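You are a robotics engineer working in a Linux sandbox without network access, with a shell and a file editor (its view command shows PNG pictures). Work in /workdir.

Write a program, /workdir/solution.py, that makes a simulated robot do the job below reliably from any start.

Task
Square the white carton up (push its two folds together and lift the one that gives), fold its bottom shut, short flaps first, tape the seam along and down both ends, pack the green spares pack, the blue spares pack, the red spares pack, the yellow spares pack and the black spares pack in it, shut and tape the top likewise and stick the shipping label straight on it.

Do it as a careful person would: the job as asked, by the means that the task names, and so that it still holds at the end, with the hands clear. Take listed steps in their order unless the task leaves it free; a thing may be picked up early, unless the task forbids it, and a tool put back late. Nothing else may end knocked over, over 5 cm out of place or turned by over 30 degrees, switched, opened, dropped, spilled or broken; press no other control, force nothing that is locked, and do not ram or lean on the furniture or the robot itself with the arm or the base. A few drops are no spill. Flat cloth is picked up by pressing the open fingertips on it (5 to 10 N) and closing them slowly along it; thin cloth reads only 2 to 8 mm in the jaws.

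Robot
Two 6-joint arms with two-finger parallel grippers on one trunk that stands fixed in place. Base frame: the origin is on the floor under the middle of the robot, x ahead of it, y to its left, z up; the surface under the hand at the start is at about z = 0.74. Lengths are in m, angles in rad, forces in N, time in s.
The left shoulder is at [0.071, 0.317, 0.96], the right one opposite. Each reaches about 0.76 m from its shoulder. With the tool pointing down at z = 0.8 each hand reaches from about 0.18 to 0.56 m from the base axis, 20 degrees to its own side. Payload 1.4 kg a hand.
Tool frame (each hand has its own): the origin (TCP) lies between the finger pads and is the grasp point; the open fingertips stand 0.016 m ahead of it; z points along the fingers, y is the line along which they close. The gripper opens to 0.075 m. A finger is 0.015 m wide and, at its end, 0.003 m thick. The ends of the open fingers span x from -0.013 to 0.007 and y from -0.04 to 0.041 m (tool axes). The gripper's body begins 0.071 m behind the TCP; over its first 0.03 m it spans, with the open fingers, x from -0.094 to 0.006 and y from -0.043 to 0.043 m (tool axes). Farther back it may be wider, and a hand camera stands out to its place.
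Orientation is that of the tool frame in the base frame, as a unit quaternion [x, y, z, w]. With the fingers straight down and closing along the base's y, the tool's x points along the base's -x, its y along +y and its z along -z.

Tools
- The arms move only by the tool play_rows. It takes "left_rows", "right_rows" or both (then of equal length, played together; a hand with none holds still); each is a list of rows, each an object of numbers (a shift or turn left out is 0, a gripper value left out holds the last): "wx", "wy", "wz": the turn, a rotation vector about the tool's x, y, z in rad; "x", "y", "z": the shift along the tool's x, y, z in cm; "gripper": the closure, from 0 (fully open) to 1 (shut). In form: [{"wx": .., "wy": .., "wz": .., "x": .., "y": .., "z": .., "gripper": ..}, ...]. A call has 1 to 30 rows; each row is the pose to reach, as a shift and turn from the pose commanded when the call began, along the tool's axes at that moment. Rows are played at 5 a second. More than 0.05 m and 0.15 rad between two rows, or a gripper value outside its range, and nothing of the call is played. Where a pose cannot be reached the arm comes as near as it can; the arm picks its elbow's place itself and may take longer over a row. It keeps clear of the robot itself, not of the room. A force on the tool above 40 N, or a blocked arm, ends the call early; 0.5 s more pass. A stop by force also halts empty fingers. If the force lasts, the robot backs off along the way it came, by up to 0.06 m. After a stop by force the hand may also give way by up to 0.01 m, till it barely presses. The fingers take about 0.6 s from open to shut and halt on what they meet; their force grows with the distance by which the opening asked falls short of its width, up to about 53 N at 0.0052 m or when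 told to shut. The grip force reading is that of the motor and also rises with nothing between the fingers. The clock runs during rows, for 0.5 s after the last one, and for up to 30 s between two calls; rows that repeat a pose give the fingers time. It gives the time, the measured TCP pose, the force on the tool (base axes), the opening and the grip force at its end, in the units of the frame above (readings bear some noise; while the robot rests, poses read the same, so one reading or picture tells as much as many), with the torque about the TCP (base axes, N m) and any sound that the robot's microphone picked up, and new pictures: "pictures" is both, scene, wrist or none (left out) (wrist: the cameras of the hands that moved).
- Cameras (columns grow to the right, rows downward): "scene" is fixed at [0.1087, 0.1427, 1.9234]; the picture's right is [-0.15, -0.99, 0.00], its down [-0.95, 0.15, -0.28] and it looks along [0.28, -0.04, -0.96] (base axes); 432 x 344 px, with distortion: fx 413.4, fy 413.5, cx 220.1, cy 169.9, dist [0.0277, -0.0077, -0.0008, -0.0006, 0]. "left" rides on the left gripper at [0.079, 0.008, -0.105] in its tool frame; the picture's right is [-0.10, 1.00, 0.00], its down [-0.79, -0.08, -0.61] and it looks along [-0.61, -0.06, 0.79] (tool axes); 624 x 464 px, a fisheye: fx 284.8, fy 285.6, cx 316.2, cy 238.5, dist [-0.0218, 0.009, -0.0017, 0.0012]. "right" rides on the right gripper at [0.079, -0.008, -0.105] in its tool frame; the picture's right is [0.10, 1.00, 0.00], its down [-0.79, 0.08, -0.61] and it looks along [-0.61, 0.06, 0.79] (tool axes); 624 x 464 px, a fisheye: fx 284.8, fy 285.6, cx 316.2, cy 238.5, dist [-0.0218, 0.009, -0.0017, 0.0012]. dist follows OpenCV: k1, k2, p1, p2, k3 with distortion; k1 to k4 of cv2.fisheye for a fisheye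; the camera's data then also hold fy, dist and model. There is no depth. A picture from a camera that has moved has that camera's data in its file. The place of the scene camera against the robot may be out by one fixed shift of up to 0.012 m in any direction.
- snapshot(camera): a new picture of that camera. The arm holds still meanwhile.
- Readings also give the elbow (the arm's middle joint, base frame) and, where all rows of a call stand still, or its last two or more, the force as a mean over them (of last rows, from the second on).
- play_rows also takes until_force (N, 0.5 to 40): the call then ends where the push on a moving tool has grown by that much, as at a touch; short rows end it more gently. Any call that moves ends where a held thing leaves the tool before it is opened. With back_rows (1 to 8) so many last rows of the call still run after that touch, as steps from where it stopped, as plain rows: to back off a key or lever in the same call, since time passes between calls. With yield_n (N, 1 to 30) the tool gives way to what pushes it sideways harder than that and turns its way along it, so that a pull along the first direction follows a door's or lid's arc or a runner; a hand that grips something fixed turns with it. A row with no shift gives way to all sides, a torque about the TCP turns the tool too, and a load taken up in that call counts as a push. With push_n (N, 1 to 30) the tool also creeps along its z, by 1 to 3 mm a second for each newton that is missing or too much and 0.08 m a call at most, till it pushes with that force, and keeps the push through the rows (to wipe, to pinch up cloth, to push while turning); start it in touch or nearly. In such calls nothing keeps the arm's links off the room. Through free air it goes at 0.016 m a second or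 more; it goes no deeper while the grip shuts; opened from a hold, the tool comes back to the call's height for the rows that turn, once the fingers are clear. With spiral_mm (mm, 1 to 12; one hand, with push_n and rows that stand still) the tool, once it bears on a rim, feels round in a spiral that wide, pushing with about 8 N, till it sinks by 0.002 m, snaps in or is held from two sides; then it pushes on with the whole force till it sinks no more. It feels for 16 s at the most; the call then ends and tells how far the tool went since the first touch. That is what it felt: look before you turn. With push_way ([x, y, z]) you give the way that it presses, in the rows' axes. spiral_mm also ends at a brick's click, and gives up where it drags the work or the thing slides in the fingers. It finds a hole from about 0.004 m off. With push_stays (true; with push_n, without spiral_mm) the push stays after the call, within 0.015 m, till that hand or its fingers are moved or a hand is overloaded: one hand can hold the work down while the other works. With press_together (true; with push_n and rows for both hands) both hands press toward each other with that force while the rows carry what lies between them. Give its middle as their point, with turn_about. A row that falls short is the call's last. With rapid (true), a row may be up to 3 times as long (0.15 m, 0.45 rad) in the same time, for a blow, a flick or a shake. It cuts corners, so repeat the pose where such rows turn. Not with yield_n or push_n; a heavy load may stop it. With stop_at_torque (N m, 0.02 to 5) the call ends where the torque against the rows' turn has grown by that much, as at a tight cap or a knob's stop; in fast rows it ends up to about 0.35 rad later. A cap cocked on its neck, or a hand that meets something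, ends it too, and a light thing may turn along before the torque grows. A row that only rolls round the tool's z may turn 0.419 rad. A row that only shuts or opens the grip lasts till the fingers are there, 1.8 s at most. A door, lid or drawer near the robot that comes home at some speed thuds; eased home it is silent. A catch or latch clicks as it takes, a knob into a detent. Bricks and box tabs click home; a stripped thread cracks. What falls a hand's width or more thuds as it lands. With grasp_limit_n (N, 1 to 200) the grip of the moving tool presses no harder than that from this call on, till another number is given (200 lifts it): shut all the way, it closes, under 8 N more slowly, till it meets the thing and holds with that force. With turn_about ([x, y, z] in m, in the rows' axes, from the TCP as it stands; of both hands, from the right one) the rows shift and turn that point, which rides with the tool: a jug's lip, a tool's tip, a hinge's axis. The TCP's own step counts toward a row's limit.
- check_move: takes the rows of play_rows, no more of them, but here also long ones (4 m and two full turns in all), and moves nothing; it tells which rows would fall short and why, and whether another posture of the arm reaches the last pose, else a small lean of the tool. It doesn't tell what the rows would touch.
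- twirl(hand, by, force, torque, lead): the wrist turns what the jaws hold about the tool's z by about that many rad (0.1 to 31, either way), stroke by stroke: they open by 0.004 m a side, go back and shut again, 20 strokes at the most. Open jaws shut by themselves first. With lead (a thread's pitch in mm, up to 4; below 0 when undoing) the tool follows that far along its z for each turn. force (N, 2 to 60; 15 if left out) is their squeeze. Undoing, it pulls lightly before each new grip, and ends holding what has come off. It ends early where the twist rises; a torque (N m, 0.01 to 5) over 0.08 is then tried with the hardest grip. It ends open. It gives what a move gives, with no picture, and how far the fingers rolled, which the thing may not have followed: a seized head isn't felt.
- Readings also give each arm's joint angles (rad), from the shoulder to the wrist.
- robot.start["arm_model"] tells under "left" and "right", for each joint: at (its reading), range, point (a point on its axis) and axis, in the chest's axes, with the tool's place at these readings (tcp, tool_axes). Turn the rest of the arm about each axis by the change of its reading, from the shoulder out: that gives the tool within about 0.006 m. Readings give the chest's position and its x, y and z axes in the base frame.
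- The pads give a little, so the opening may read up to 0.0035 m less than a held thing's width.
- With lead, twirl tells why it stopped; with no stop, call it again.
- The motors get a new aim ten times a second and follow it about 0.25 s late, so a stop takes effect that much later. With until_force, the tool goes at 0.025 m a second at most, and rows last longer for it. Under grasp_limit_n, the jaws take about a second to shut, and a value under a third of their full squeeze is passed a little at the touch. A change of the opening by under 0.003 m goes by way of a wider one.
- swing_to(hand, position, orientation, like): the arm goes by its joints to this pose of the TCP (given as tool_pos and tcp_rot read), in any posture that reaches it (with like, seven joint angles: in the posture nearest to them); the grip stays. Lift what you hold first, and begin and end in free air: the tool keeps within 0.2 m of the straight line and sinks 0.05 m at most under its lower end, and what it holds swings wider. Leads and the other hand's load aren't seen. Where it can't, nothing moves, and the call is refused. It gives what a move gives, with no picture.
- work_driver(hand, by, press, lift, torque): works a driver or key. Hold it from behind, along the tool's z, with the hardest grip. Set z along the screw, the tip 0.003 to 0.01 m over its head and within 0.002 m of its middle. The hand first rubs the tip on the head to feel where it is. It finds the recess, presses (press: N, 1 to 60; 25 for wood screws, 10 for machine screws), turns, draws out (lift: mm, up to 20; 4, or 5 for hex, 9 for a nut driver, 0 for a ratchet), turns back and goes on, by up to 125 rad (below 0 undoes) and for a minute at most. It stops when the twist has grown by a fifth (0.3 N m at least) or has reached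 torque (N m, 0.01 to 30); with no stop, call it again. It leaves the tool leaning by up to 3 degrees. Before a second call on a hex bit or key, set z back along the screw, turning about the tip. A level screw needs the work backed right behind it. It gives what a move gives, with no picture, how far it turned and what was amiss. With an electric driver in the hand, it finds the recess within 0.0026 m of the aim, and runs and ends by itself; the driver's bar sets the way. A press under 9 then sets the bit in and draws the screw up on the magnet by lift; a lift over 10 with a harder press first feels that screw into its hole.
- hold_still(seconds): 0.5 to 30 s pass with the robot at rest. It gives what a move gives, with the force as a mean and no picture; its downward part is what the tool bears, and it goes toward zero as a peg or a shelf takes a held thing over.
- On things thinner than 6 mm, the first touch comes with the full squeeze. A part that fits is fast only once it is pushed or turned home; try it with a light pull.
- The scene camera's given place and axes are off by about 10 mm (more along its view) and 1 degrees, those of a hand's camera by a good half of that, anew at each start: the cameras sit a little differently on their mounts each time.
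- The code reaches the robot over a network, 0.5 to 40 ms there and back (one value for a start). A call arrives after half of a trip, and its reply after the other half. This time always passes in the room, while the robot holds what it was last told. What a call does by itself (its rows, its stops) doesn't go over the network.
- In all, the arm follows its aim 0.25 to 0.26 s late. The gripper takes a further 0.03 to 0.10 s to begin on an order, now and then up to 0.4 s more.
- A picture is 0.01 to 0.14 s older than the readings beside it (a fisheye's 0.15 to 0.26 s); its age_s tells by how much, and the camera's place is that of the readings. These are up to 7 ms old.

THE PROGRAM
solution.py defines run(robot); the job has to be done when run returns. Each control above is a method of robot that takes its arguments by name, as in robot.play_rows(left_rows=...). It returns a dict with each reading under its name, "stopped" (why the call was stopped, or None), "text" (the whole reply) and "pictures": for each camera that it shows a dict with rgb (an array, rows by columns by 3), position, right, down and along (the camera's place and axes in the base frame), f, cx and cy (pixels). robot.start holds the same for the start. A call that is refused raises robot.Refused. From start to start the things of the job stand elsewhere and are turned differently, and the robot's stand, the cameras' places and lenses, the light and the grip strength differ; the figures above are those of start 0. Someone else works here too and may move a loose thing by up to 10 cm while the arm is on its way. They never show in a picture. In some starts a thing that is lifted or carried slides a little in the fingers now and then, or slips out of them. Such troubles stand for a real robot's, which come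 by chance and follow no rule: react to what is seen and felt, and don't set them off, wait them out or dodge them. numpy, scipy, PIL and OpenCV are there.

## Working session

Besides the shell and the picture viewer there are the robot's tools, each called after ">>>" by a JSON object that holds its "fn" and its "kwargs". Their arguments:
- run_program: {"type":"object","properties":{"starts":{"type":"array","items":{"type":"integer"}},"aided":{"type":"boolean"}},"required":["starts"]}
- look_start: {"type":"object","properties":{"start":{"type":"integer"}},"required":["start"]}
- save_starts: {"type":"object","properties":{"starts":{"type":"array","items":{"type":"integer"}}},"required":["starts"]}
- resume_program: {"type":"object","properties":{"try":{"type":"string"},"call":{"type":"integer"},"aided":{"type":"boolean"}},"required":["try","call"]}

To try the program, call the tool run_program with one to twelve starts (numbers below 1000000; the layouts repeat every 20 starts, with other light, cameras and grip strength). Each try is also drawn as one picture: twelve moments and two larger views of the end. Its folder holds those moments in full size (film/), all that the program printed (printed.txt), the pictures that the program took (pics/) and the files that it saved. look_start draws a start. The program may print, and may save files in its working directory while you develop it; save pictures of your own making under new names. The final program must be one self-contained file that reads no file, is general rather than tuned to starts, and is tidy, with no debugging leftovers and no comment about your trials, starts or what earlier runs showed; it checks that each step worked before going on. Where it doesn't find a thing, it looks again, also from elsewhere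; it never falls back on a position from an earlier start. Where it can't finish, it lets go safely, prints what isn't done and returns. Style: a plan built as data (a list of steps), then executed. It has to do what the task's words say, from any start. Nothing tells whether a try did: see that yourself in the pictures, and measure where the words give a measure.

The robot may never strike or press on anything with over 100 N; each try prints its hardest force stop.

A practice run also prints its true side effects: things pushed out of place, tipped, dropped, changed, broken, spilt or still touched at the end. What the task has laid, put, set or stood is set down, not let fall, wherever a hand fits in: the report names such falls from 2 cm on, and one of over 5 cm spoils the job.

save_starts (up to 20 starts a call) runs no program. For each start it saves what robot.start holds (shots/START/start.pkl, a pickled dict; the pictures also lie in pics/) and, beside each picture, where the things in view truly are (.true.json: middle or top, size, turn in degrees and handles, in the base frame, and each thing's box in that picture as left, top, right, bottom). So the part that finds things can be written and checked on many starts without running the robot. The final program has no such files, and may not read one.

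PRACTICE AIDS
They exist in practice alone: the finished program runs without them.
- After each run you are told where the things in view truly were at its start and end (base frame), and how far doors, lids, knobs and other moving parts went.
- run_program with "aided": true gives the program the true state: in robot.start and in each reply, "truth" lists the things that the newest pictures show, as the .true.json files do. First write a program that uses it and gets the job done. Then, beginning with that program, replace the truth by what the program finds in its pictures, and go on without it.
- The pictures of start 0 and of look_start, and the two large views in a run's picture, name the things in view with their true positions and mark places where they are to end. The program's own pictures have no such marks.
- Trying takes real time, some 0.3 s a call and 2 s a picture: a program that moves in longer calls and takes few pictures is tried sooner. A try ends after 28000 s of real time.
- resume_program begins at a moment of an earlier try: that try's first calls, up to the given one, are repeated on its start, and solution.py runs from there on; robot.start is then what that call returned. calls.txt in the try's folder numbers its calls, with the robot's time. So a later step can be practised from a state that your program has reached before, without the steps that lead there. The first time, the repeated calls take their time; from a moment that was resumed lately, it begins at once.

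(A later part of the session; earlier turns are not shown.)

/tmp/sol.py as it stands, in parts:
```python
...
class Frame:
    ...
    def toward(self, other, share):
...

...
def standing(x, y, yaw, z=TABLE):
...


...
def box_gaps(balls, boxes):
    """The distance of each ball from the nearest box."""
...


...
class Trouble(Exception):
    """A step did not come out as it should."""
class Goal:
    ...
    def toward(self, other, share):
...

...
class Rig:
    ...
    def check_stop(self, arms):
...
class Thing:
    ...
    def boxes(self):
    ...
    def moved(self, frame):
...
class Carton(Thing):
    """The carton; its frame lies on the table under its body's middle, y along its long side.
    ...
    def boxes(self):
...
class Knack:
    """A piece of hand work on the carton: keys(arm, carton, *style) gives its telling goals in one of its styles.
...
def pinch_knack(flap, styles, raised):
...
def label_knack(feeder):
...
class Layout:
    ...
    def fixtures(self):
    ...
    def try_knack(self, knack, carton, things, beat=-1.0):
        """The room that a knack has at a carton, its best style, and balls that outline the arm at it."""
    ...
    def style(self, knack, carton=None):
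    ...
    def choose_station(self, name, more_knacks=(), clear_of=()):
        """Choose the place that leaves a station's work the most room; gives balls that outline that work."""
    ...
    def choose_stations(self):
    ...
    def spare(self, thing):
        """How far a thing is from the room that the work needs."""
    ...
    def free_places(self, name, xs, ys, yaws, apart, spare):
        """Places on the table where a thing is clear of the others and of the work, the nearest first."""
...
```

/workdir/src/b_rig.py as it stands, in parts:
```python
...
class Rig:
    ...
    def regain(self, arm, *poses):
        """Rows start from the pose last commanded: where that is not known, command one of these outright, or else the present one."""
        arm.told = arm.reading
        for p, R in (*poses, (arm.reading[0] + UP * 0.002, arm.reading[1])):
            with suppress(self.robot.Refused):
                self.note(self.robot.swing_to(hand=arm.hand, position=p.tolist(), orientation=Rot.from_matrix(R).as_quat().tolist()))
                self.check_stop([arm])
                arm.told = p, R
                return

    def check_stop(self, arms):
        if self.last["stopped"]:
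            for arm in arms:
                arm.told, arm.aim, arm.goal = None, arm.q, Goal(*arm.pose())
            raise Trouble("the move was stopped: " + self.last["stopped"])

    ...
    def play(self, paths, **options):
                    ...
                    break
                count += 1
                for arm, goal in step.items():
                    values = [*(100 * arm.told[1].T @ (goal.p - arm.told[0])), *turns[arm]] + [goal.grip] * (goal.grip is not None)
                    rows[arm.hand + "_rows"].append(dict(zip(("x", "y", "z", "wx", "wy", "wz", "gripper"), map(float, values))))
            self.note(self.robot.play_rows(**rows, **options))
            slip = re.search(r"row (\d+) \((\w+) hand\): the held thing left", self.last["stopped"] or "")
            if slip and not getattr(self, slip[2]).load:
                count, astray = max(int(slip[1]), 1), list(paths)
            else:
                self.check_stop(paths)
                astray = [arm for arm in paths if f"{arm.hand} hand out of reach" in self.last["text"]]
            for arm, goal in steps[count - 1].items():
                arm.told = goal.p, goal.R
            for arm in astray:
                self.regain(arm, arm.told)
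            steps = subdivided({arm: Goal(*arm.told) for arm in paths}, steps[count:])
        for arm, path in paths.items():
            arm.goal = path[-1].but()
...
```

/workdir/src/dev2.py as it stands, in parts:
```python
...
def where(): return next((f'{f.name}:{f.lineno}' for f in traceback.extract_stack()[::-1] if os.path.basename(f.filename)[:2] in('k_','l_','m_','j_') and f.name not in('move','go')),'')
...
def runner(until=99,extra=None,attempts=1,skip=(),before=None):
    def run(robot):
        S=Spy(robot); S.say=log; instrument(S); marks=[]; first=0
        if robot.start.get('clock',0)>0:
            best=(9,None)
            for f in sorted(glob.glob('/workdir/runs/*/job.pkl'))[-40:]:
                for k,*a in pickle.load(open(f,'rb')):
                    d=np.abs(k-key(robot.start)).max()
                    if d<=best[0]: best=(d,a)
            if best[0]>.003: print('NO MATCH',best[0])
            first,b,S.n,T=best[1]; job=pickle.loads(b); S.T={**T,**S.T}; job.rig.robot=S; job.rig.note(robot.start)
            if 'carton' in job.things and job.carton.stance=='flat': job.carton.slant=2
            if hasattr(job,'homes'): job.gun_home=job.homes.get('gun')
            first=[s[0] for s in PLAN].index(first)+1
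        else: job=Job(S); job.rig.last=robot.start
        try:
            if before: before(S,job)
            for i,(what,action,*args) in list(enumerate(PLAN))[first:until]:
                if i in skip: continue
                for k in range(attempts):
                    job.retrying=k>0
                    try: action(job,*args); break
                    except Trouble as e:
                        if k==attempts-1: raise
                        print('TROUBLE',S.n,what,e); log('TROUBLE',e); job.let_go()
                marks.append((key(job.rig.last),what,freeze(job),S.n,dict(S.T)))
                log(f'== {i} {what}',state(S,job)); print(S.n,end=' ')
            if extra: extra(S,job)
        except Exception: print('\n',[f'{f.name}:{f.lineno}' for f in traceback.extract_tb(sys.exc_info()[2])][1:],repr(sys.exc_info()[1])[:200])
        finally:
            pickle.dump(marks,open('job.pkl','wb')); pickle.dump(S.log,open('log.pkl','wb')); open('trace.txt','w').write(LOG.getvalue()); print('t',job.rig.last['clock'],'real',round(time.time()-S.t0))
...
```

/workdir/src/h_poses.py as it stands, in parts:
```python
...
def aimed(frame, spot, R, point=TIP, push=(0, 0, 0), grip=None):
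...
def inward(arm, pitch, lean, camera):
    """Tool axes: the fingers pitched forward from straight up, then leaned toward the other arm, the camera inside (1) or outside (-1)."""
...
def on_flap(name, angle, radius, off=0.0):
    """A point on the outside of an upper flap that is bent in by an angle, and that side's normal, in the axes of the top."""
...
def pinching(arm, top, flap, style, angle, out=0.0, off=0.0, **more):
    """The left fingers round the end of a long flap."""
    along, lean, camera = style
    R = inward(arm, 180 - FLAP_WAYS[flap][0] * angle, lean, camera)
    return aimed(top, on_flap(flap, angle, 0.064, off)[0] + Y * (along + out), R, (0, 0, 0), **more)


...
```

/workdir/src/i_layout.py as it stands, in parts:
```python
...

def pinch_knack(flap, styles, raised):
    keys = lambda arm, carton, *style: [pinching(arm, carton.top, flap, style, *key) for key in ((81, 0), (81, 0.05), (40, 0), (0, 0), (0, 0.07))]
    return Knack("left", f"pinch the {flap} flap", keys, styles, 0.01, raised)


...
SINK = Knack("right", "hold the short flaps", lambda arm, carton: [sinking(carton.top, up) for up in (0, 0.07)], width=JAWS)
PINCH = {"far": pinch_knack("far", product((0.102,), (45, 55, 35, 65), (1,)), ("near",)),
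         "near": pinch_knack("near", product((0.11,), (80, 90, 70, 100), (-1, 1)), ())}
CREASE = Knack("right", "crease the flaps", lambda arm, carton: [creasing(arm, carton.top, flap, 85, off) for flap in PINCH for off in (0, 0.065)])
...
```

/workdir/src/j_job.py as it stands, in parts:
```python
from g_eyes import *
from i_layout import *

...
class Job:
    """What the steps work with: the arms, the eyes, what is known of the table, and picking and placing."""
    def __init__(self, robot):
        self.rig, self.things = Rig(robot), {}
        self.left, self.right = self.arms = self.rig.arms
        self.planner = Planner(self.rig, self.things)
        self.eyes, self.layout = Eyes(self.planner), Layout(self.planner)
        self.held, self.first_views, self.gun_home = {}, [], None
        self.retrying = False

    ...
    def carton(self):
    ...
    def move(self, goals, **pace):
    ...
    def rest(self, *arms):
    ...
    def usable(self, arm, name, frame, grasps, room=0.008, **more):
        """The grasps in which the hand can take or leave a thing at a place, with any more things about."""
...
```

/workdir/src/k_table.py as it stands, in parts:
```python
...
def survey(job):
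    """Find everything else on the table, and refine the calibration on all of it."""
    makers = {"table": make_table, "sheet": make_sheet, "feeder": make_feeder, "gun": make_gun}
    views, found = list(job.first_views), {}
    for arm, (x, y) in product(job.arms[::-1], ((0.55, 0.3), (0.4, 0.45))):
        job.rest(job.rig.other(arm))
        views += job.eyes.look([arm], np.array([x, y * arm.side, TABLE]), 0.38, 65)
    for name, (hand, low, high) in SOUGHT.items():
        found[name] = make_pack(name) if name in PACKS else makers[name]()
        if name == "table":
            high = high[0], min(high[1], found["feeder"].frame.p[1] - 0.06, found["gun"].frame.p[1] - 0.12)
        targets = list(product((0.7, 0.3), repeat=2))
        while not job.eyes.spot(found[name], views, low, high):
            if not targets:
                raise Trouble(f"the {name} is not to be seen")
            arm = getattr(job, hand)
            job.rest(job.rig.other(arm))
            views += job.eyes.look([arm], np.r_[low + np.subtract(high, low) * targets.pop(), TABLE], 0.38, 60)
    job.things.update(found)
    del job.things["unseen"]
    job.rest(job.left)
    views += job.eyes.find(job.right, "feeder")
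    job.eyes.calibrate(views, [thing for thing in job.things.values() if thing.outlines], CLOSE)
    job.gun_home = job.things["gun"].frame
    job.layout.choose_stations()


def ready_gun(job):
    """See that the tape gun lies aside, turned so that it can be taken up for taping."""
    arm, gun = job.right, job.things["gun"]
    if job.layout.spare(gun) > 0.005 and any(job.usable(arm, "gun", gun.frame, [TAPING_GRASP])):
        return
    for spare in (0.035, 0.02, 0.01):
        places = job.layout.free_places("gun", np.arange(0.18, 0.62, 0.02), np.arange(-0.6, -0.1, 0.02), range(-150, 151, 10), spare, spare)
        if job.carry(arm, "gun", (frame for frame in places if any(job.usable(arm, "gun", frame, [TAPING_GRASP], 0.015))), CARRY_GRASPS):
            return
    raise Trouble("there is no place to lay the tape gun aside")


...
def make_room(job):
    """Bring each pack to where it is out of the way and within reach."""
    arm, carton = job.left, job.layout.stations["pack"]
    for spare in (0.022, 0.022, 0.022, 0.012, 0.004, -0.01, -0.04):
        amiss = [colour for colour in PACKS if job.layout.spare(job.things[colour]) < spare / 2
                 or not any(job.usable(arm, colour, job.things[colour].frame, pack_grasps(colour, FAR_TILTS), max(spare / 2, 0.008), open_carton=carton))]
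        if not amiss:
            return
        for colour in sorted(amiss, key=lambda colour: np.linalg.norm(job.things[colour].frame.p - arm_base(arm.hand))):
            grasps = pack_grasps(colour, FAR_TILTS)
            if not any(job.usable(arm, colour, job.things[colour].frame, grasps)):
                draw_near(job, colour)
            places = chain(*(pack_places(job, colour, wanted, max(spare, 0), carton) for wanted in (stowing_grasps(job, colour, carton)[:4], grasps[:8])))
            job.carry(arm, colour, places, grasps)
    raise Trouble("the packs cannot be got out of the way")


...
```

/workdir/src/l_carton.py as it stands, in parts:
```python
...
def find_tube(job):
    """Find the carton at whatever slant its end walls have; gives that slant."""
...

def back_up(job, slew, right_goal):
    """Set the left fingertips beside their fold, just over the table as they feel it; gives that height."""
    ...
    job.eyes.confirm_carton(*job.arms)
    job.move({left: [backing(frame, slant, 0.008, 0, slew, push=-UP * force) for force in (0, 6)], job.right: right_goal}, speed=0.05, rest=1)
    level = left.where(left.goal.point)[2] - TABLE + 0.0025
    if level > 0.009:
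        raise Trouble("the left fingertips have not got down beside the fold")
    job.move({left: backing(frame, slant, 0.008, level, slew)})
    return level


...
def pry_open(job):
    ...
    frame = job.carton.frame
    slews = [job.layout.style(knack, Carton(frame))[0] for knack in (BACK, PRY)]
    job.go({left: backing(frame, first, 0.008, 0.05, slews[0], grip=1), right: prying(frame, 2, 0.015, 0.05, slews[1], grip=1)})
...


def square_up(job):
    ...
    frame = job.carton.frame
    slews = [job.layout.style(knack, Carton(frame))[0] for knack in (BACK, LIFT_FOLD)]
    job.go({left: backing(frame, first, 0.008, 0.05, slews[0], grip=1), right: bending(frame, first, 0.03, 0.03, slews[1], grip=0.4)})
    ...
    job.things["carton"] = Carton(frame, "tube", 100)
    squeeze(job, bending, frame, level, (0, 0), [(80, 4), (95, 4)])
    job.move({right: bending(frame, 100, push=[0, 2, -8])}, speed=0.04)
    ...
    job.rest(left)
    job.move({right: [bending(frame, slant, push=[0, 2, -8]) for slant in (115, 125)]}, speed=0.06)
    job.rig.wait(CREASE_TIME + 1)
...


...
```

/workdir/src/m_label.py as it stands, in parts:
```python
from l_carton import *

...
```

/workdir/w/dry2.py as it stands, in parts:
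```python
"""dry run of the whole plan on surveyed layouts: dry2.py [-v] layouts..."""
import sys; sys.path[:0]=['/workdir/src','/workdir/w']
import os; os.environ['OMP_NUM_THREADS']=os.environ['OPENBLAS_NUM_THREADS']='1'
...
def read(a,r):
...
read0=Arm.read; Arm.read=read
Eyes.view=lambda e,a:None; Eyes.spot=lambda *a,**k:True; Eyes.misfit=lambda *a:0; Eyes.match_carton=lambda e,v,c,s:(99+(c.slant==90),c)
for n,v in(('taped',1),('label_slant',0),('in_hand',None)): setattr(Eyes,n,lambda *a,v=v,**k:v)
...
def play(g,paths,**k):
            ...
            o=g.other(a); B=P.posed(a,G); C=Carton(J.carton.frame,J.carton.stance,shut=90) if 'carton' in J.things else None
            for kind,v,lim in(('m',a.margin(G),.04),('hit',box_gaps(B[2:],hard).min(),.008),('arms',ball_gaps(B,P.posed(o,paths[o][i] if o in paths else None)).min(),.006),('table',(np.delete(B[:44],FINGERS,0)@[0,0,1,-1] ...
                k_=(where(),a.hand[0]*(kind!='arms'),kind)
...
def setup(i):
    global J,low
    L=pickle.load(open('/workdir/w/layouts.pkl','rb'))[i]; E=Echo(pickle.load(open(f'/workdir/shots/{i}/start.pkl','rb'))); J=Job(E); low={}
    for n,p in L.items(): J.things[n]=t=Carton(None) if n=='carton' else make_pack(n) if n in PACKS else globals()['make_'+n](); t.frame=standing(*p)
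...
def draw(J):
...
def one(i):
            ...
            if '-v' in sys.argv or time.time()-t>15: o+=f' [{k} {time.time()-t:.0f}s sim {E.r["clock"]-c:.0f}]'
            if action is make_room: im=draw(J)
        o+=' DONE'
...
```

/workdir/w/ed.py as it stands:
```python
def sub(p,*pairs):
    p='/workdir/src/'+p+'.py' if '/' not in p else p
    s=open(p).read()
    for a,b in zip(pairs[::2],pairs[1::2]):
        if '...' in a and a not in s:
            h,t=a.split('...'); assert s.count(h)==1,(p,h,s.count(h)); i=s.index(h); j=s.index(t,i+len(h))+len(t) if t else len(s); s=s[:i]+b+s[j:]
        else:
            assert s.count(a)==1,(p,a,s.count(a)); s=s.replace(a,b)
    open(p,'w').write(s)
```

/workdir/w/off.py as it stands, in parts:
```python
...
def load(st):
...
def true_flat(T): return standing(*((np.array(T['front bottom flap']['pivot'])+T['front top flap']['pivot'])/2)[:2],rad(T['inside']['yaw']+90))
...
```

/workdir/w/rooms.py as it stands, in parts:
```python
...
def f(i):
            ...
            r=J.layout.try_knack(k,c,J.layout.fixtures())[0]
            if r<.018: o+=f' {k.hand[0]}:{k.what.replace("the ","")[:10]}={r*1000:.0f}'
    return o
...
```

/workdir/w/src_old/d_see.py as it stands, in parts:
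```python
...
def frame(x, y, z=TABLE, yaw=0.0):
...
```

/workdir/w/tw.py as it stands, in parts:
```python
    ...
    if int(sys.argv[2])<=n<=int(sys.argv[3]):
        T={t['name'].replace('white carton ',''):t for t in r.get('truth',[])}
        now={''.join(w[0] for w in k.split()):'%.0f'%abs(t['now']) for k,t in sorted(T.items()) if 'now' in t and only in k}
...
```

```bash
cd /workdir; cat > /tmp/t3.py <<'E'
import sys; sys.path[:0]=['/workdir/w']
from dry2 import *
import json
from off import true_flat
L=pickle.load(open('/workdir/w/layouts.pkl','rb'))
for i in range(20):
    T={t['name'].replace('white carton ',''):t for f in glob.glob(f'/workdir/shots/{i}/pics/*.true.json') for t in json.load(open(f))['things']}
    J,E=setup(0); C=Carton(standing(*L[i]['carton']) if i in L else true_flat(T)); J.things['carton']=C
    print(i,C.frame.p[:2],round(np.degrees(C.frame.yaw)),[(round(r[0]*1000),r[1]) for k in(BACK,PRY,LIFT_FOLD) for r in [J.layout.try_knack(k,C,{})]])
E
python /tmp/t3.py
```

```text
0 [0.363 0.151] 18 [(25, (0,)), (25, (0,)), (25, (0,))]
1 [0.261 0.047] 1 [(25, (-10,)), (25, (-20,)), (25, (-10,))]
2 [0.317 0.276] 20 [(25, (-20,)), (25, (30,)), (25, (0,))]
3 [0.353 0.189] 0 [(25, (0,)), (25, (0,)), (25, (0,))]
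4 [0.4  0.09] 0 [(25, (0,)), (25, (0,)), (25, (0,))]
5 [0.361 0.128] -12 [(25, (0,)), (25, (0,)), (25, (0,))]
6 [0.395 0.211] 19 [(25, (0,)), (13, (30,)), (25, (10,))]
7 [0.452 0.14 ] 2 [(25, (0,)), (25, (0,)), (25, (0,))]
8 [0.503 0.19 ] 1 [(25, (0,)), (15, (30,)), (25, (0,))]
9 [0.335 0.228] -2 [(25, (0,)), (25, (0,)), (25, (0,))]
10 [0.381 0.075] -15 [(25, (0,)), (25, (0,)), (25, (0,))]
11 [0.388 0.027] 15 [(25, (0,)), (25, (0,)), (25, (10,))]
12 [0.445 0.035] -14 [(25, (0,)), (25, (0,)), (25, (0,))]
13 [0.349 0.044] 19 [(25, (0,)), (25, (0,)), (25, (10,))]
14 [0.398 0.046] 6 [(25, (0,)), (25, (0,)), (25, (0,))]
15 [0.41  0.297] -1 [(25, (0,)), (24, (20,)), (25, (0,))]
16 [0.476 0.16 ] 20 [(25, (0,)), (-102, (30,)), (8, (30,))]
17 [0.391 0.057] 8 [(25, (0,)), (25, (0,)), (25, (0,))]
18 [0.35 0.09] 0 [(25, (0,)), (25, (0,)), (25, (0,))]
19 [0.4  0.14] 0 [(25, (0,)), (25, (0,)), (25, (0,))]
```

```bash
cd /workdir; cat > /tmp/e.py <<'E'
import sys; sys.path.insert(0,'/workdir/w')
from ed import sub
sub('b_rig','''                self.check_stop([arm])
''','''                self.check_stop()
''','''    def check_stop(self, arms):
        if self.last["stopped"]:
            for arm in arms:''','''    def check_stop(self):
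        if self.last["stopped"]:
            for arm in self.arms:''',
'max(int(slip[1]), 1), list(paths)','max(int(slip[1]), 1), [arm for arm in self.arms if arm.told]',
'self.check_stop(paths)','self.check_stop()')
sub('h_poses','def backing(frame, slant...def clamping','''def beside_fold(side, lean, slew, tilt):
    """Tool axes: the fingers down, leaned toward the carton, slewed, and tilted away from the robot."""
    return rz(side * rad(slew)) @ rx(-side * rad(lean)) @ ry(-rad(tilt)) @ DOWN


def backing(frame, slant, out=0.0, up=0.0, style=(0, 0), **more):
    """The lower edge of the left fingertips against the fold that stays on the table."""
    return aimed(frame, [0, 0.124 + out, up], beside_fold(1, np.interp(slant, [40, 95], [35, 48]), *style), TIP + Y * 0.003, **more)


def lifted_fold(slant):
    return np.array([0, -0.12 - 0.17 * np.cos(rad(slant)), 0.004 + 0.17 * np.sin(rad(slant))])


def prying(frame, slant, out=0.0, up=0.0, style=(0, 0), **more):
    """The back of a right finger against the fold that gives; not leaned at first, so that it bears on the upper layer."""
    lean = np.interp(slant, [8, 65], [0, 20])
    return aimed(frame, lifted_fold(slant) + [-0.005, -out, up], beside_fold(-1, lean, *style), [0.005, 0.0045, 0.009 - lean / 5000], **more)


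def bending(frame, slant, out=0.0, up=0.0, style=(0, 0), **more):
    """The right fingers, a little apart, round the lifted fold."""
    return aimed(frame, lifted_fold(slant) + [0, -out, up], beside_fold(-1, min(45, 88 - slant / 2), *style), [0, -0.002, 0.008], **more)


def clamping''',
'''    along, lean, camera = style
    R = inward(arm, 180 - FLAP_WAYS[flap][0] * angle, lean, camera)
    return aimed(top, on_flap(flap, angle, 0.064, off)[0] + Y * (along + out)''','''    R = inward(arm, 180 - FLAP_WAYS[flap][0] * angle, *style)
    return aimed(top, on_flap(flap, angle, 0.064, off)[0] + Y * (0.11 + out)''')
sub('i_layout','((81, 0), (81, 0.05), (40, 0), (0, 0), (0, 0.07))','((0, 0), (65, 0), (81, 0), (81, 0.05), (0, 0.07))',
'SLEWS = [(0,)...SQUARE = ','''FOLD_STYLES = [(0, 0), (10, 0), (-10, 0), (0, 12), (20, 0), (-20, 0), (10, 12), (0, 24), (10, 24), (-30, 0), (20, 32)]
BACK = Knack("left", "back the carton", lambda arm, carton, *style: [backing(carton.frame, *key, style) for key in ((0, 0.01, 0.05), (0, 0.01, 0), (65, 0, 0))],
             FOLD_STYLES)
PRY = Knack("right", "pry the carton", lambda arm, carton, *style: [prying(carton.frame, *key, style) for key in ((2, 0.015, 0.05), (2, 0.015, 0), (75, 0, 0))],
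            FOLD_STYLES)
LIFT_FOLD = Knack("right", "lift the fold", lambda arm, carton, *style: [bending(carton.frame, *key, style) for key in ((20, 0.03, 0.03), (20, 0, 0), (65, 0, 0))],
                  FOLD_STYLES, 0.045)
SQUARE = ''',
'product((0.102,), (45, 55, 35, 65), (1,))','[(55, 1)]','product((0.11,), (80, 90, 70, 100), (-1, 1))','product((80, 90, 70, 100), (-1, 1))')
sub('l_carton','def back_up(job, slew, right_goal)','def back_up(job, style, right_goal)','0.008, 0, slew, push','0.008, 0, style, push','0.008, level, slew)','0.008, level, style)',
'[job.layout.style(knack, Carton(frame))[0] for knack in (BACK, PRY)]','[job.layout.style(knack, Carton(frame)) for knack in (BACK, PRY)]',
'[job.layout.style(knack, Carton(frame))[0] for knack in (BACK, LIFT_FOLD)]','[job.layout.style(knack, Carton(frame)) for knack in (BACK, LIFT_FOLD)]',
'level, (0, 0), [(80','level, [(0, 0)] * 2, [(80',
'for slant in (115, 125)]','for slant in (115, job.overbend)]',
'''    job.move({right: [bending(frame, slant, 0.015, 0.02) for slant in (130...stay square")''','''    way = [bending(frame, slant, 0.015, 0.02) for slant in np.linspace(job.overbend + 5, 65, 7)]
    job.move({right: way + [bending(frame, 65, 0.06, 0.04)]}, speed=0.04)
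    lack = 90 - find_tube(job)
    job.overbend = min(job.overbend + lack, 142)
    if not -12 < lack < 7:
        raise Trouble("the carton does not stay square")''')
s=open('/workdir/src/l_carton.py').read().replace('slews','styles'); open('/workdir/src/l_carton.py','w').write(s)
sub('j_job','self.retrying = False','self.retrying, self.overbend = False, 129')
sub('dev2',"            if hasattr(job,'homes'): job.gun_home=job.homes.get('gun')","            job.__dict__.setdefault('overbend',129)")
sub('/workdir/w/dry2.py',"('table',","('box',box_gaps(np.delete(B[:44],FINGERS,0)[2:],J.carton.boxes()).min() if where().split(':')[0] not in('tip_over','squeeze','stow','shift','unclamp') else 1,.012),('table',")
E
python /tmp/e.py; python /tmp/t3.py | grep -v "(0, 0)), (25, (0, 0)), (25, (0, 0))"; time python w/dry2.py 15 16 8 2
```

```text
1 [0.261 0.047] 1 [(25, (-10, 0)), (25, (-20, 0)), (25, (-10, 0))]
2 [0.317 0.276] 20 [(25, (-20, 0)), (25, (0, 12)), (25, (0, 0))]
6 [0.395 0.211] 19 [(25, (0, 0)), (25, (10, 12)), (25, (10, 0))]
8 [0.503 0.19 ] 1 [(25, (0, 0)), (25, (10, 12)), (25, (0, 0))]
11 [0.388 0.027] 15 [(25, (0, 0)), (25, (0, 0)), (25, (10, 0))]
13 [0.349 0.044] 19 [(25, (0, 0)), (25, (0, 0)), (25, (10, 0))]
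15 [0.41  0.297] -1 [(25, (0, 0)), (25, (0, 12)), (25, (0, 0))]
16 [0.476 0.16 ] 20 [(25, (0, 0)), (25, (0, 24)), (25, (0, 24))]
15:s(0.42,0.00,0) t(0.42,0.00,0) b(0.43,-0.08,0) p(0.44,0.08,0) t(0.47,-0.08,0) l(0.48,0.08,0) 2s
   FAIL lay the tape gun ready: Trouble('there is no place to lay the tape gun aside') ['ready_gun:67'] sim 2 calls 1 cpu 18
   
16:s(0.42,0.00,0) t(0.42,0.00,0) b(0.43,-0.08,0) p(0.44,0.08,0) t(0.47,-0.08,0) l(0.42,0.00,0) 2s DONE sim 1001 calls 380 cpu 17
   fold_short_flaps:175 l box -0.012; fold_short_flaps:175 r box -0.012; fold_long_flap:194 r box 0.006; fold_long_flap:205 r box 0.006; fold_long_flap:215 r box 0.005
8:s(0.42,0.00,0) t(0.42,0.00,0) b(0.43,-0.08,0) p(0.44,0.08,0) t(0.47,-0.08,0) l(0.42,0.00,0) 2s DONE sim 968 calls 378 cpu 16
   square_up:62 l m 0.026; square_up:62 r m -0.038; back_up:17 r m -0.03; square_up:64 r m -0.03; squeeze:28 r m -0.03; fold_short_flaps:175 l box -0.012; fold_short_flaps:175 r box -0.012; fold_long_flap:194 r box 0.006; fold_long_flap:205 r box 0.006; fold_long_flap:215 r box 0.005; tape_seam:269 l m 0.012
2:s(0.42,0.08,0) t(0.40,0.04,0) b(0.45,-0.08,0) p(0.44,0.08,0) t(0.49,-0.06,4) l(0.48,0.08,0) 2s DONE sim 863 calls 324 cpu 13
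   put:77 r hit -0.004; put:78 r hit 0.004; square_up:62 l box 0.011; back_up:17 l box 0.012; fold_short_flaps:175 l box -0.012; fold_short_flaps:175 r box -0.012; fold_long_flap:194 r box 0.006; fold_long_flap:205 r box 0.006; fold_long_flap:215 r box 0.005; take:65 r hit -0.004; tape_seam:263 r hit 0.002; stow:143 l m 0.019
real	0m33.381s
user	1m1.065s
sys	0m2.937s
```

```bash
cd /workdir; cat > /tmp/e.py <<'E'
import sys; sys.path.insert(0,'/workdir/w')
from ed import sub
sub('i_layout','def pinch_knack(flap, styles, raised):','def pinch_knack(flap, styles, **more):','keys, styles, 0.01, raised)','keys, styles, 0.01, **more)',
'[(55, 1)], ("near",))','[(55, 1)], raised=["near"], enough=0.01)','(-1, 1)), ())}','(-1, 1)))}')
sub('/workdir/w/dry2.py',"'unclamp') else 1,.012)","'unclamp','fold_short_flaps') else 1,.004)")
E
python /tmp/e.py; time python w/dry2.py; python - <<'E'
import cv2,numpy as np
ims=[cv2.resize(cv2.imread(f'/tmp/lay{i:02d}.png'),(500,300),interpolation=cv2.INTER_AREA) for i in (2,9,15,5,10,12)]
cv2.imwrite('/workdir/w/a.png',np.vstack([np.hstack(ims[:3]),np.hstack(ims[3:])]))
E
```

```text
0:s(0.42,0.00,0) t(0.42,0.00,0) b(0.45,-0.06,4) p(0.44,0.08,0) t(0.47,-0.08,0) l(0.42,0.00,0) 2s DONE sim 882 calls 339 cpu 14
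   stow:143 l m 0.038; stow:150 l m 0.038; lay_label:21 r hit 0.002
1:s(0.42,0.00,0) t(0.42,0.00,0) b(0.45,-0.06,4) p(0.44,0.08,0) t(0.47,-0.08,0) l(0.42,0.00,0) 2s DONE sim 825 calls 317 cpu 12
   square_up:62 l box -0.005; back_up:17 l box -0.005; back_up:21 l box -0.004; put:77 r m 0.023; lay_label:21 r hit 0.003
2:s(0.42,0.08,0) t(0.40,0.04,0) b(0.45,-0.06,4) p(0.44,0.08,0) t(0.49,-0.06,4) l(0.48,0.08,0) 2s DONE sim 869 calls 327 cpu 13
   put:77 r hit -0.004; put:78 r hit 0.004; take:65 r hit -0.004; tape_seam:263 r hit -0.0
3:s(0.44,0.04,0) t(0.42,0.00,0) b(0.45,-0.06,4) p(0.44,0.08,0) t(0.49,-0.06,4) l(0.48,0.04,0) 2s DONE sim 862 calls 323 cpu 11
   take:59 r box -0.001; take:60 r box -0.001; put:78 r box -0.001; put:80 r box -0.001; lay_label:21 r hit 0.001; lay_label:22 r hit 0.004
5:s(0.42,0.00,0) t(0.42,0.00,0) b(0.45,-0.06,4) p(0.44,0.08,0) t(0.47,-0.08,0) l(0.42,0.00,0) 2s DONE sim 833 calls 317 cpu 12
   tape_seam:269 l m 0.011; stow:143 l m 0.038; stow:150 l m 0.038; lay_label:21 r hit 0.006
6:s(0.42,0.00,0) t(0.42,0.00,0) b(0.43,-0.06,4) p(0.44,0.08,0) t(0.45,-0.08,0) l(0.48,0.04,0) 2s DONE sim 847 calls 326 cpu 13
   take:57 r box -0.004; take:59 r box -0.004; take:60 r box -0.004; take:65 r box -0.004; put:77 r box -0.004; put:78 r box -0.004; put:80 r box -0.004; put:81 r box -0.004; take:59 l hit -0.001; take:65 l hit -0.001; stow:143 l m 0.038; stow:150 l m 0.038
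7:s(0.42,0.00,0) t(0.42,0.00,0) b(0.45,-0.06,4) p(0.44,0.08,0) t(0.47,-0.08,0) l(0.42,0.00,0) 2s DONE sim 909 calls 351 cpu 13
   take:57 l m 0.009; stow:143 l m 0.036; lay_label:21 r hit -0.0
8:s(0.42,0.00,0) t(0.42,0.00,0) b(0.45,-0.06,4) p(0.44,0.08,0) t(0.47,-0.08,0) l(0.42,0.00,0) 2s DONE sim 972 calls 378 cpu 15
   square_up:62 l m 0.026; square_up:62 r m -0.038; back_up:17 r m -0.03; square_up:64 r m -0.03; squeeze:28 r m -0.03
9:s(0.44,0.04,0) t(0.40,0.00,0) b(0.45,-0.06,4) p(0.40,0.08,0) t(0.45,-0.06,0) l(0.48,0.08,0) 2s DONE sim 876 calls 336 cpu 11
   take:59 r box -0.001; take:60 r box -0.001; put:78 r box -0.001; put:80 r box -0.001; clamp:87 r hit 0.004; clamp:85 r m -0.003; clamp:87 r m -0.011; tip_over:117 r m 0.033; fold_long_flap:196 l m 0.004; tape_seam:263 r hit 0.008; tape_seam:264 r hit 0.0; lay_label:21 r hit -0.001; lay_label:22 r hit 0.003
10:s(0.42,0.00,0) t(0.42,0.00,0) b(0.45,-0.06,4) p(0.44,0.08,0) t(0.47,-0.08,0) l(0.42,0.00,0) 2s DONE sim 967 calls 365 cpu 13
   lay_label:22 r hit 0.007
11:
   FAIL stations: Trouble('the table has no room for the work') ['choose_stations:132', 'choose_station:120'] sim 2 calls 1 cpu 3
   rest:31 r hit -0.041
12:s(0.42,0.00,0) t(0.42,0.00,0) b(0.45,-0.06,4) p(0.44,0.08,0) t(0.47,-0.08,0) l(0.42,0.00,0) 2s DONE sim 897 calls 353 cpu 11
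   tape_seam:269 l m 0.011
13:s(0.40,0.00,0) t(0.42,0.00,0) b(0.45,-0.06,4) p(0.44,0.08,0) t(0.45,-0.08,0) l(0.42,0.00,0) 2s DONE sim 822 calls 322 cpu 9
   square_up:62 l box -0.005; back_up:17 l box -0.005; back_up:21 l box -0.004; tape_seam:269 l m 0.028; take:57 l m 0.018
14:s(0.42,0.00,0) t(0.42,0.00,0) b(0.45,-0.06,4) p(0.44,0.08,0) t(0.47,-0.08,0) l(0.48,0.00,0) 3s
   FAIL move the packs out of the way: Trouble('the packs cannot be got out of the way') ['make_room:124'] sim 229 calls 93 cpu 13
   
15:s(0.42,0.00,0) t(0.42,0.00,0) b(0.45,-0.06,4) p(0.44,0.08,0) t(0.47,-0.08,0) l(0.48,0.08,0) 2s
   FAIL lay the tape gun ready: Trouble('there is no place to lay the tape gun aside') ['ready_gun:67'] sim 2 calls 1 cpu 15
   
16:s(0.42,0.00,0) t(0.42,0.00,0) b(0.45,-0.06,4) p(0.44,0.08,0) t(0.47,-0.08,0) l(0.42,0.00,0) 2s DONE sim 1000 calls 378 cpu 16
   tape_seam:269 l m 0.009
real	1m44.363s
user	3m12.571s
sys	0m1.204s
```

View /workdir/w/a.png

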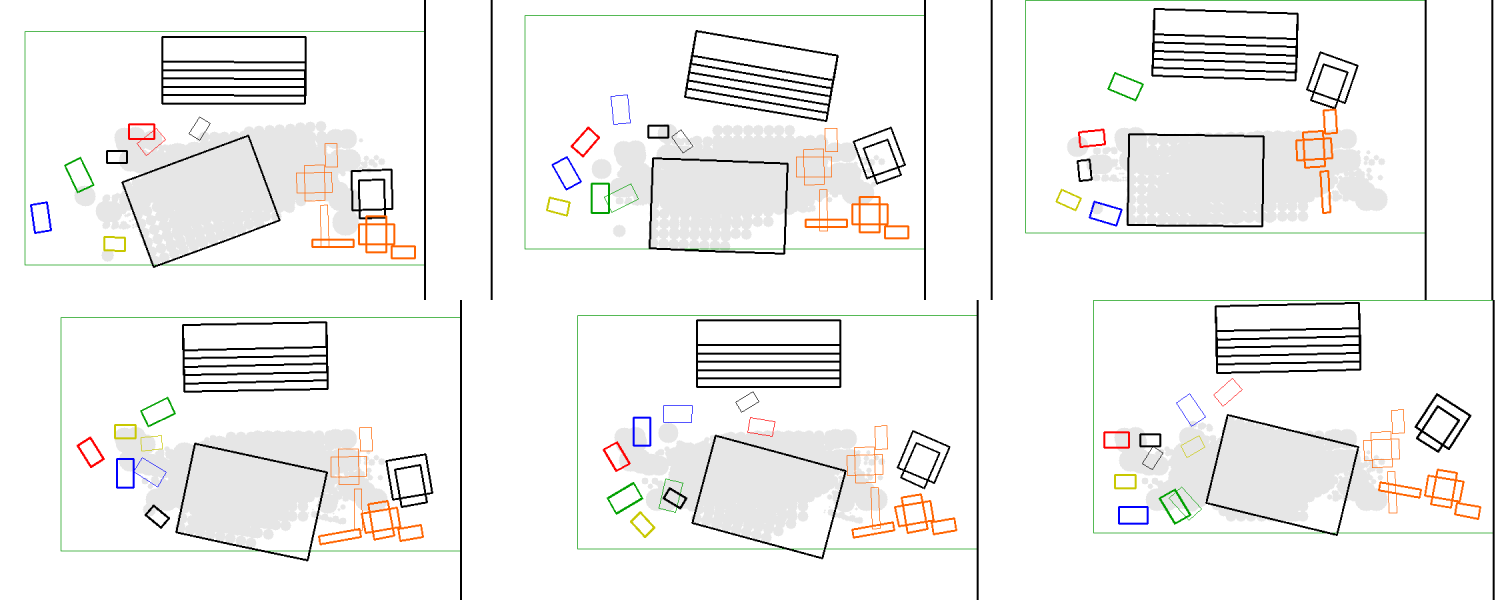

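```bash
cd /workdir; cat > /tmp/t4.py <<'E'
import sys; sys.path[:0]=['/workdir/w']
from dry2 import *
for k,what,b,*_ in pickle.load(open('/workdir/runs/082_start35/job.pkl','rb')):
    if 'gun' in what: j=pickle.loads(b); print(j.things['gun'].frame.p,np.degrees(j.things['gun'].frame.yaw),j.layout.spare(j.things['gun']))
L=pickle.load(open('/workdir/w/layouts.pkl','rb'))
for i in sorted(L): print(i,*[(n[:3],np.round([L[i][n][0],L[i][n][1],np.degrees(L[i][n][2])],2).tolist()) for n in('table','feeder','gun','sheet')])
J,E=setup(15); J.rest(*J.arms); J.layout.choose_stations(); g=J.things['gun']; a=J.right
print('carry grasps',len(list(J.usable(a,'gun',g.frame,CARRY_GRASPS))))
for f in J.layout.free_places("gun", np.arange(0.18, 0.62, 0.02), np.arange(-0.6, -0.1, 0.02), range(-180, 180, 10), .01,.01):
    t=any(J.usable(a,'gun',f,[TAPING_GRASP],.015)); c=any(J.usable(a,'gun',f,CARRY_GRASPS))
    if t and c: print(f.p[:2],round(np.degrees(f.yaw)),round(J.layout.spare(g.moved(f)),3),end='; ')
E
python /tmp/t4.py
```

```text
[ 0.24 -0.24  0.74] -50.0 0.013275797486376324
0 ('tab', [0.25, -0.57, 0.0]) ('fee', [0.62, -0.42, -36.0]) ('gun', [0.38, -0.27, 3.03]) ('she', [0.72, 0.05, 2.43])
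1 ('tab', [0.14, -0.68, -2.0]) ('fee', [0.52, -0.53, -27.0]) ('gun', [0.27, -0.37, 2.53]) ('she', [0.6, 0.0, -4.86])
2 ('tab', [0.16, -0.47, 0.0]) ('fee', [0.35, -0.32, 1.0]) ('gun', [0.27, -0.17, 1.29]) ('she', [0.64, 0.1, -0.09])
3 ('tab', [0.16, -0.53, 0.0]) ('fee', [0.41, -0.4, -19.0]) ('gun', [0.27, -0.23, 2.72]) ('she', [0.6, 0.07, -1.69])
5 ('tab', [0.2, -0.58, 0.0]) ('fee', [0.39, -0.43, 10.0]) ('gun', [0.32, -0.27, 0.76]) ('she', [0.68, 0.03, 1.09])
6 ('tab', [0.2, -0.52, 0.0]) ('fee', [0.53, -0.37, -31.0]) ('gun', [0.33, -0.22, 3.11]) ('she', [0.69, 0.1, -0.1])
7 ('tab', [0.3, -0.58, 0.0]) ('fee', [0.54, -0.44, 1.0]) ('gun', [0.43, -0.28, 1.62]) ('she', [0.78, 0.09, -3.46])
8 ('tab', [0.3, -0.52, 0.0]) ('fee', [0.6, -0.36, 0.0]) ('gun', [0.43, -0.22, 2.45]) ('she', [0.79, 0.1, 0.81])
9 ('tab', [0.2, -0.47, 0.0]) ('fee', [0.46, -0.35, 20.0]) ('gun', [0.32, -0.17, 0.6]) ('she', [0.62, 0.03, -9.81])
10 ('tab', [0.2, -0.63, 0.0]) ('fee', [0.45, -0.46, -23.41]) ('gun', [0.33, -0.33, 2.17]) ('she', [0.69, -0.01, -0.01])
11 ('tab', [0.25, -0.37, 0.0]) ('fee', [0.52, -0.52, -7.41]) ('gun', [0.37, -0.38, 2.6]) ('she', [0.68, -0.04, 7.48])
12 ('tab', [0.25, -0.68, 0.0]) ('fee', [0.56, -0.51, -32.87]) ('gun', [0.37, -0.38, 2.23]) ('she', [0.74, -0.07, 1.24])
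13 ('tab', [0.15, -0.68, 0.0]) ('fee', [0.42, -0.53, -1.14]) ('gun', [0.27, -0.38, 1.21]) ('she', [0.57, -0.08, 4.02])
14 ('tab', [0.3, -0.67, -2.0]) ('fee', [0.67, -0.53, 53.65]) ('gun', [0.41, -0.37, 0.3]) ('she', [0.73, -0.18, -2.7])
15 ('tab', [0.25, -0.48, 0.0]) ('fee', [0.69, -0.19, -19.41]) ('gun', [0.37, -0.18, 3.06]) ('she', [0.72, 0.13, -1.76])
16 ('tab', [0.3, -0.52, 0.0]) ('fee', [0.64, -0.36, -5.92]) ('gun', [0.42, -0.23, 2.77]) ('she', [0.77, 0.16, -3.07])
carry grasps 3
```

```bash
cd /workdir; cat > /tmp/e.py <<'E'
import sys; sys.path.insert(0,'/workdir/w')
from ed import sub
sub('i_layout','    def choose_station(self, name, more_knacks...    def spare(self','''    def choose_station(self, name, gun, more_knacks=()):
        """Choose the place that leaves a station's work the most room; gives balls that outline that work."""
        stance, knacks, choices = STATIONS[name]
        fixed, least, needed = self.fixtures(), 0.1 ** 2, None
        for x, y, yaw in product(*choices):
            carton = Carton(standing(x, y, rad(yaw)), stance)
            balls = [carton.frame.balls(carton.balls())]
            lack = min(box_gaps(balls[0], [box for thing in (*fixed.values(), *gun.values()) for box in thing.boxes()]).min() - ROOMY, 0) ** 2
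            for knack in (*knacks, *more_knacks):
                if lack < least:
                    things = fixed if knack in (TAPE, *more_knacks) else {**fixed, **gun}
                    room, _, outlines = self.try_knack(knack, carton, things, knack.enough - np.sqrt(least - lack) - 0.001)
                    lack, balls = lack + max(knack.enough - room, 0) ** 2, balls + outlines * (knack is not TAPE)
            if lack < least:
                least, self.stations[name], needed = lack - 1e-5, carton, np.vstack(balls)
        if needed is None:
            raise Trouble("the table has no room for the work")
        return needed

    def choose_stations(self, **gun):
        """Choose all stations but the last, clear of the tape gun if that is to stay where it lies."""
        flat = self.things["carton"]
        needed = [balls for knack in (BACK, PRY, LIFT_FOLD) for balls in self.try_knack(knack, flat, self.fixtures())[2]]
        before = flat.frame
        for name in list(STATIONS)[:-1]:
            needed.append(self.choose_station(name, gun))
            carton = self.stations[name]
            needed += [before.toward(carton.frame, share).balls(carton.balls()) for share in (0, 0.33, 0.67)]
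            before = carton.frame
        needed = np.vstack(needed)
        self.reserved = needed[needed[:, 2] - needed[:, 3] < TABLE + 0.1]

    def spare(self''')
sub('k_table','''    job.layout.choose_stations()
''','''    job.layout.choose_stations()
    job.layout.choose_station("label", {"gun": job.things["gun"]}, [label_knack(job.things["feeder"])])
''','''    for spare in (0.035, 0.02, 0.01):
        places...spare, spare)''','''    for apart, spare in ((0.035, 0.035), (0.025, 0.015), (0.025, 0), (0.02, -0.015), (0.01, 0), (0.01, -0.015), (0.005, -0.03)):
        places = job.layout.free_places("gun", np.arange(0.16, 0.62, 0.015), np.arange(-0.6, -0.1, 0.015), range(-150, 151, 10), apart, spare)''',
'''    arm, carton = job.left, job.layout.stations["pack"]
''','''    job.layout.choose_stations(gun=job.things["gun"])
    arm, carton = job.left, job.layout.stations["pack"]
''')
sub('/workdir/w/dry2.py',"J.layout.choose_stations(); o+=' '.join(...0f}s'","J.layout.choose_stations(); J.layout.choose_station('label',{'gun':J.things['gun']},[label_knack(J.things['feeder'])])",
"if action is make_room: im=draw(J)","if action is make_room: im=draw(J); G=J.things['gun']; o+=' '.join(f'{n[0]}({c.frame.p[0]*100:.0f},{c.frame.p[1]*100:.0f},{np.degrees(c.frame.yaw):.0f})' for n,c in [*J.layout.stations.items(),('G',G)])+' spare %.3f'%J.layout.spare(G)",
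"Eyes.match_carton=lambda e,v,c,s:(99+(c.slant==90),c)","Eyes.match_carton=lambda e,v,c,s:(99+(c.slant=={2:2,25:25}.get(e.things['carton'].slant,90)),c)")
import pickle
L=pickle.load(open('/workdir/w/layouts.pkl','rb')); L[11]['table']=(.25,-.68,0); pickle.dump(L,open('/workdir/w/layouts.pkl','wb'))
E
python /tmp/e.py; time python w/dry2.py 2 3 9 11 14 15
```

```text
2:s(42,8,0) t(40,4,0) b(45,-6,4) p(44,8,0) t(49,-6,4) l(48,8,0) G(22,-34,70) spare 0.006 DONE sim 861 calls 328 cpu 23
   clamp:87 r hit 0.006
3:s(44,4,0) t(42,0,0) b(45,-6,4) p(44,8,0) t(49,-6,4) l(48,8,0) G(26,-22,-100) spare 0.055 DONE sim 859 calls 325 cpu 13
   
9:s(44,4,0) t(40,4,0) b(45,-6,4) p(40,8,0) t(45,-6,0) l(42,8,0) G(29,-19,-90) spare 0.026 DONE sim 892 calls 336 cpu 15
   take:59 r box -0.015; take:60 r box -0.015; take:65 r box -0.007; put:78 r box -0.015; put:80 r box -0.015; clamp:87 r hit 0.004; clamp:85 r m -0.003; clamp:87 r m -0.011; tip_over:117 r m 0.033; fold_long_flap:196 l m 0.004; tape_seam:263 r hit 0.008; tape_seam:264 r hit 0.0; unclamp:92 r m 0.012; lay_label:21 r hit 0.001; lay_label:22 r hit 0.006
11:s(42,0,0) t(42,0,0) b(45,-6,4) p(44,8,0) t(47,-8,0) l(42,0,0) G(37,-39,-100) spare 0.040 DONE sim 873 calls 343 cpu 12
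   tape_seam:269 l m 0.009
14:
   FAIL move the packs out of the way: Trouble('the packs cannot be got out of the way') ['make_room:126'] sim 229 calls 93 cpu 15
   
15:s(44,4,0) t(42,0,0) b(45,-6,4) p(44,8,0) t(47,-8,0) l(45,8,0) G(26,-21,-70) spare 0.026 DONE sim 824 calls 309 cpu 20
   take:65 r hit 0.007; tape_seam:269 l m 0.02; put:77 r hit 0.007
real	0m55.681s
user	1m36.391s
sys	0m1.452s
```

```bash
cd /workdir; cat > /tmp/e.py <<'E'
import sys; sys.path.insert(0,'/workdir/w')
from ed import sub
sub('k_table','''    if job.layout.spare(gun) > 0.005 and any(job.usable(arm, "gun", gun.frame, [TAPING_GRASP])):''',
'''    carton = Carton(job.layout.stations["bottom"].frame, "on flaps", shut=90)
    handy = lambda frame, room: any(job.usable(arm, "gun", frame, [TAPING_GRASP], room, carton=carton))
    if (job.carton.stance != "flat" or job.layout.spare(gun) > 0) and handy(gun.frame, 0.005):''',
'if any(job.usable(arm, "gun", frame, [TAPING_GRASP], 0.015))','if handy(frame, 0.012)')
E
python /tmp/e.py; cat > /tmp/t5.py <<'E'
import sys; sys.path[:0]=['/workdir/w']
from dry2 import *
J,E=setup(9); J.rest(*J.arms)
for n in('bottom','top'):
  out=[]
  for x,y,yaw in product((.39,.41,.43,.45,.47,.49),(-.06,-.04,-.02,0,.02,.04),(-12,-6,0,4,10,16)):
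    c=Carton(standing(x,y,rad(yaw)),STATIONS[n][0]); o=f'{n} {x} {y} {yaw}'; lack=0
    for k in STATIONS[n][1]:
        r=J.layout.try_knack(k,c,J.layout.fixtures(),-.02)[0]; lack+=max(k.enough-r,0)**2
        if r<.015: o+=f' {k.hand[0]}:{k.what.replace("the ","")[:10]}={r*1000:.0f}'
        if lack>.05**2: break
    out.append((lack,o))
  for l,o in sorted(out)[:7]: print(round(l**.5,3),o)
E
python /tmp/t5.py & cat > /tmp/t6.py <<'E'
import sys; sys.path[:0]=['/workdir/w']
from dry2 import *
import k_table
J,E=setup(14); J.rest(*J.arms); J.first={n:t.frame for n,t in J.things.items()}; J.layout.choose_stations(); ready_gun(J)
pl=lambda:' '.join(f'{c[:3]}({t.frame.p[0]:.2f},{t.frame.p[1]:.2f},{np.degrees(t.frame.yaw):.0f}|{J.layout.spare(t):.3f})' for c in PACKS for t in[J.things[c]])
d0,c0=k_table.draw_near,Job.carry; print(pl())
def d(j,c): d0(j,c); print('draw',c,J.things[c].frame.p)
def c(j,a,n,*b): r=c0(j,a,n,*b); print('carry',n,r,J.things[n].frame.p); return r
k_table.draw_near=d; Job.carry=c
try: make_room(J)
except Trouble: print(pl())
cv2.imwrite('/workdir/w/a.png',draw(J))
E
python /tmp/t6.py; wait
```

```text
0.026 bottom 0.45 -0.06 4 r:clamp cart=4 l:pinch far =9
0.026 bottom 0.43 -0.06 4 r:clamp cart=4 l:pinch far =7 l:hold carto=13
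0.028 bottom 0.41 -0.06 4 r:clamp cart=4 l:pinch far =5 l:hold carto=10
0.028 bottom 0.47 -0.04 10 r:clamp cart=4 l:pinch far =-3 r:fold a sho=13
0.03 bottom 0.49 -0.04 10 r:clamp cart=4 r:run tape g=14 l:pinch far =-2 r:fold a sho=14
0.031 bottom 0.45 -0.04 10 r:clamp cart=4 l:pinch far =-4 r:fold a sho=12 l:hold carto=14
0.031 bottom 0.47 -0.06 4 r:clamp cart=4 r:run tape g=6 l:pinch near=15 l:pinch far =11
0.035 top 0.45 -0.06 0 l:clamp cart=14 r:clamp cart=10 r:run tape g=8 l:pinch near=1 l:pinch far =10
0.036 top 0.49 -0.06 4 l:clamp cart=6 r:clamp cart=4 r:run tape g=8 l:pinch near=13 l:pinch far =13
0.037 top 0.43 -0.06 0 l:clamp cart=11 r:run tape g=8 l:pinch near=-2 l:pinch far =-1
0.039 top 0.47 -0.04 4 l:clamp cart=10 r:clamp cart=7 r:run tape g=1 l:pinch near=5 l:pinch far =8
0.04 top 0.47 -0.06 4 l:clamp cart=3 r:clamp cart=5 r:run tape g=8 l:pinch near=5 l:pinch far =7
0.043 top 0.47 -0.06 0 r:clamp cart=7 r:run tape g=-4 l:pinch near=0
0.044 top 0.45 -0.04 4 l:clamp cart=8 r:clamp cart=7 r:run tape g=8 l:pinch near=-3 l:pinch far =-3
gre(0.74,0.16,138|0.149) blu(0.44,0.37,168|-0.014) red(0.50,0.25,96|-0.001) yel(0.66,0.37,153|0.087) bla(0.67,0.27,64|0.127)
carry blue True [0.43 0.45 0.74]
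carry red True [0.555 0.3   0.74 ]
draw yellow [0.524 0.393 0.74 ]
carry yellow True [0.555 0.4   0.74 ]
draw black [0.584 0.22  0.74 ]
carry black False [0.584 0.22  0.74 ]
draw green [0.611 0.114 0.74 ]
carry green False [0.611 0.114 0.74 ]
draw black [0.544 0.226 0.74 ]
carry black False [0.544 0.226 0.74 ]
draw green [0.593 0.15  0.74 ]
carry green False [0.593 0.15  0.74 ]
draw black [0.505 0.232 0.74 ]
carry black False [0.505 0.232 0.74 ]
draw red [0.487 0.318 0.74 ]
carry red False [0.487 0.318 0.74 ]
draw green [0.573 0.185 0.74 ]
carry green False [0.573 0.185 0.74 ]
carry red False [0.487 0.318 0.74 ]
draw black [0.465 0.238 0.74 ]
carry black True [0.38  0.325 0.74 ]
draw green [0.544 0.212 0.74 ]
carry green False [0.544 0.212 0.74 ]
carry red False [0.487 0.318 0.74 ]
carry green False [0.544 0.212 0.74 ]
carry red False [0.487 0.318 0.74 ]
carry green False [0.544 0.212 0.74 ]
carry green False [0.544 0.212 0.74 ]
gre(0.54,0.21,138|-0.008) blu(0.43,0.45,90|0.032) red(0.49,0.32,0|-0.020) yel(0.55,0.40,90|0.023) bla(0.38,0.32,90|0.012)
```

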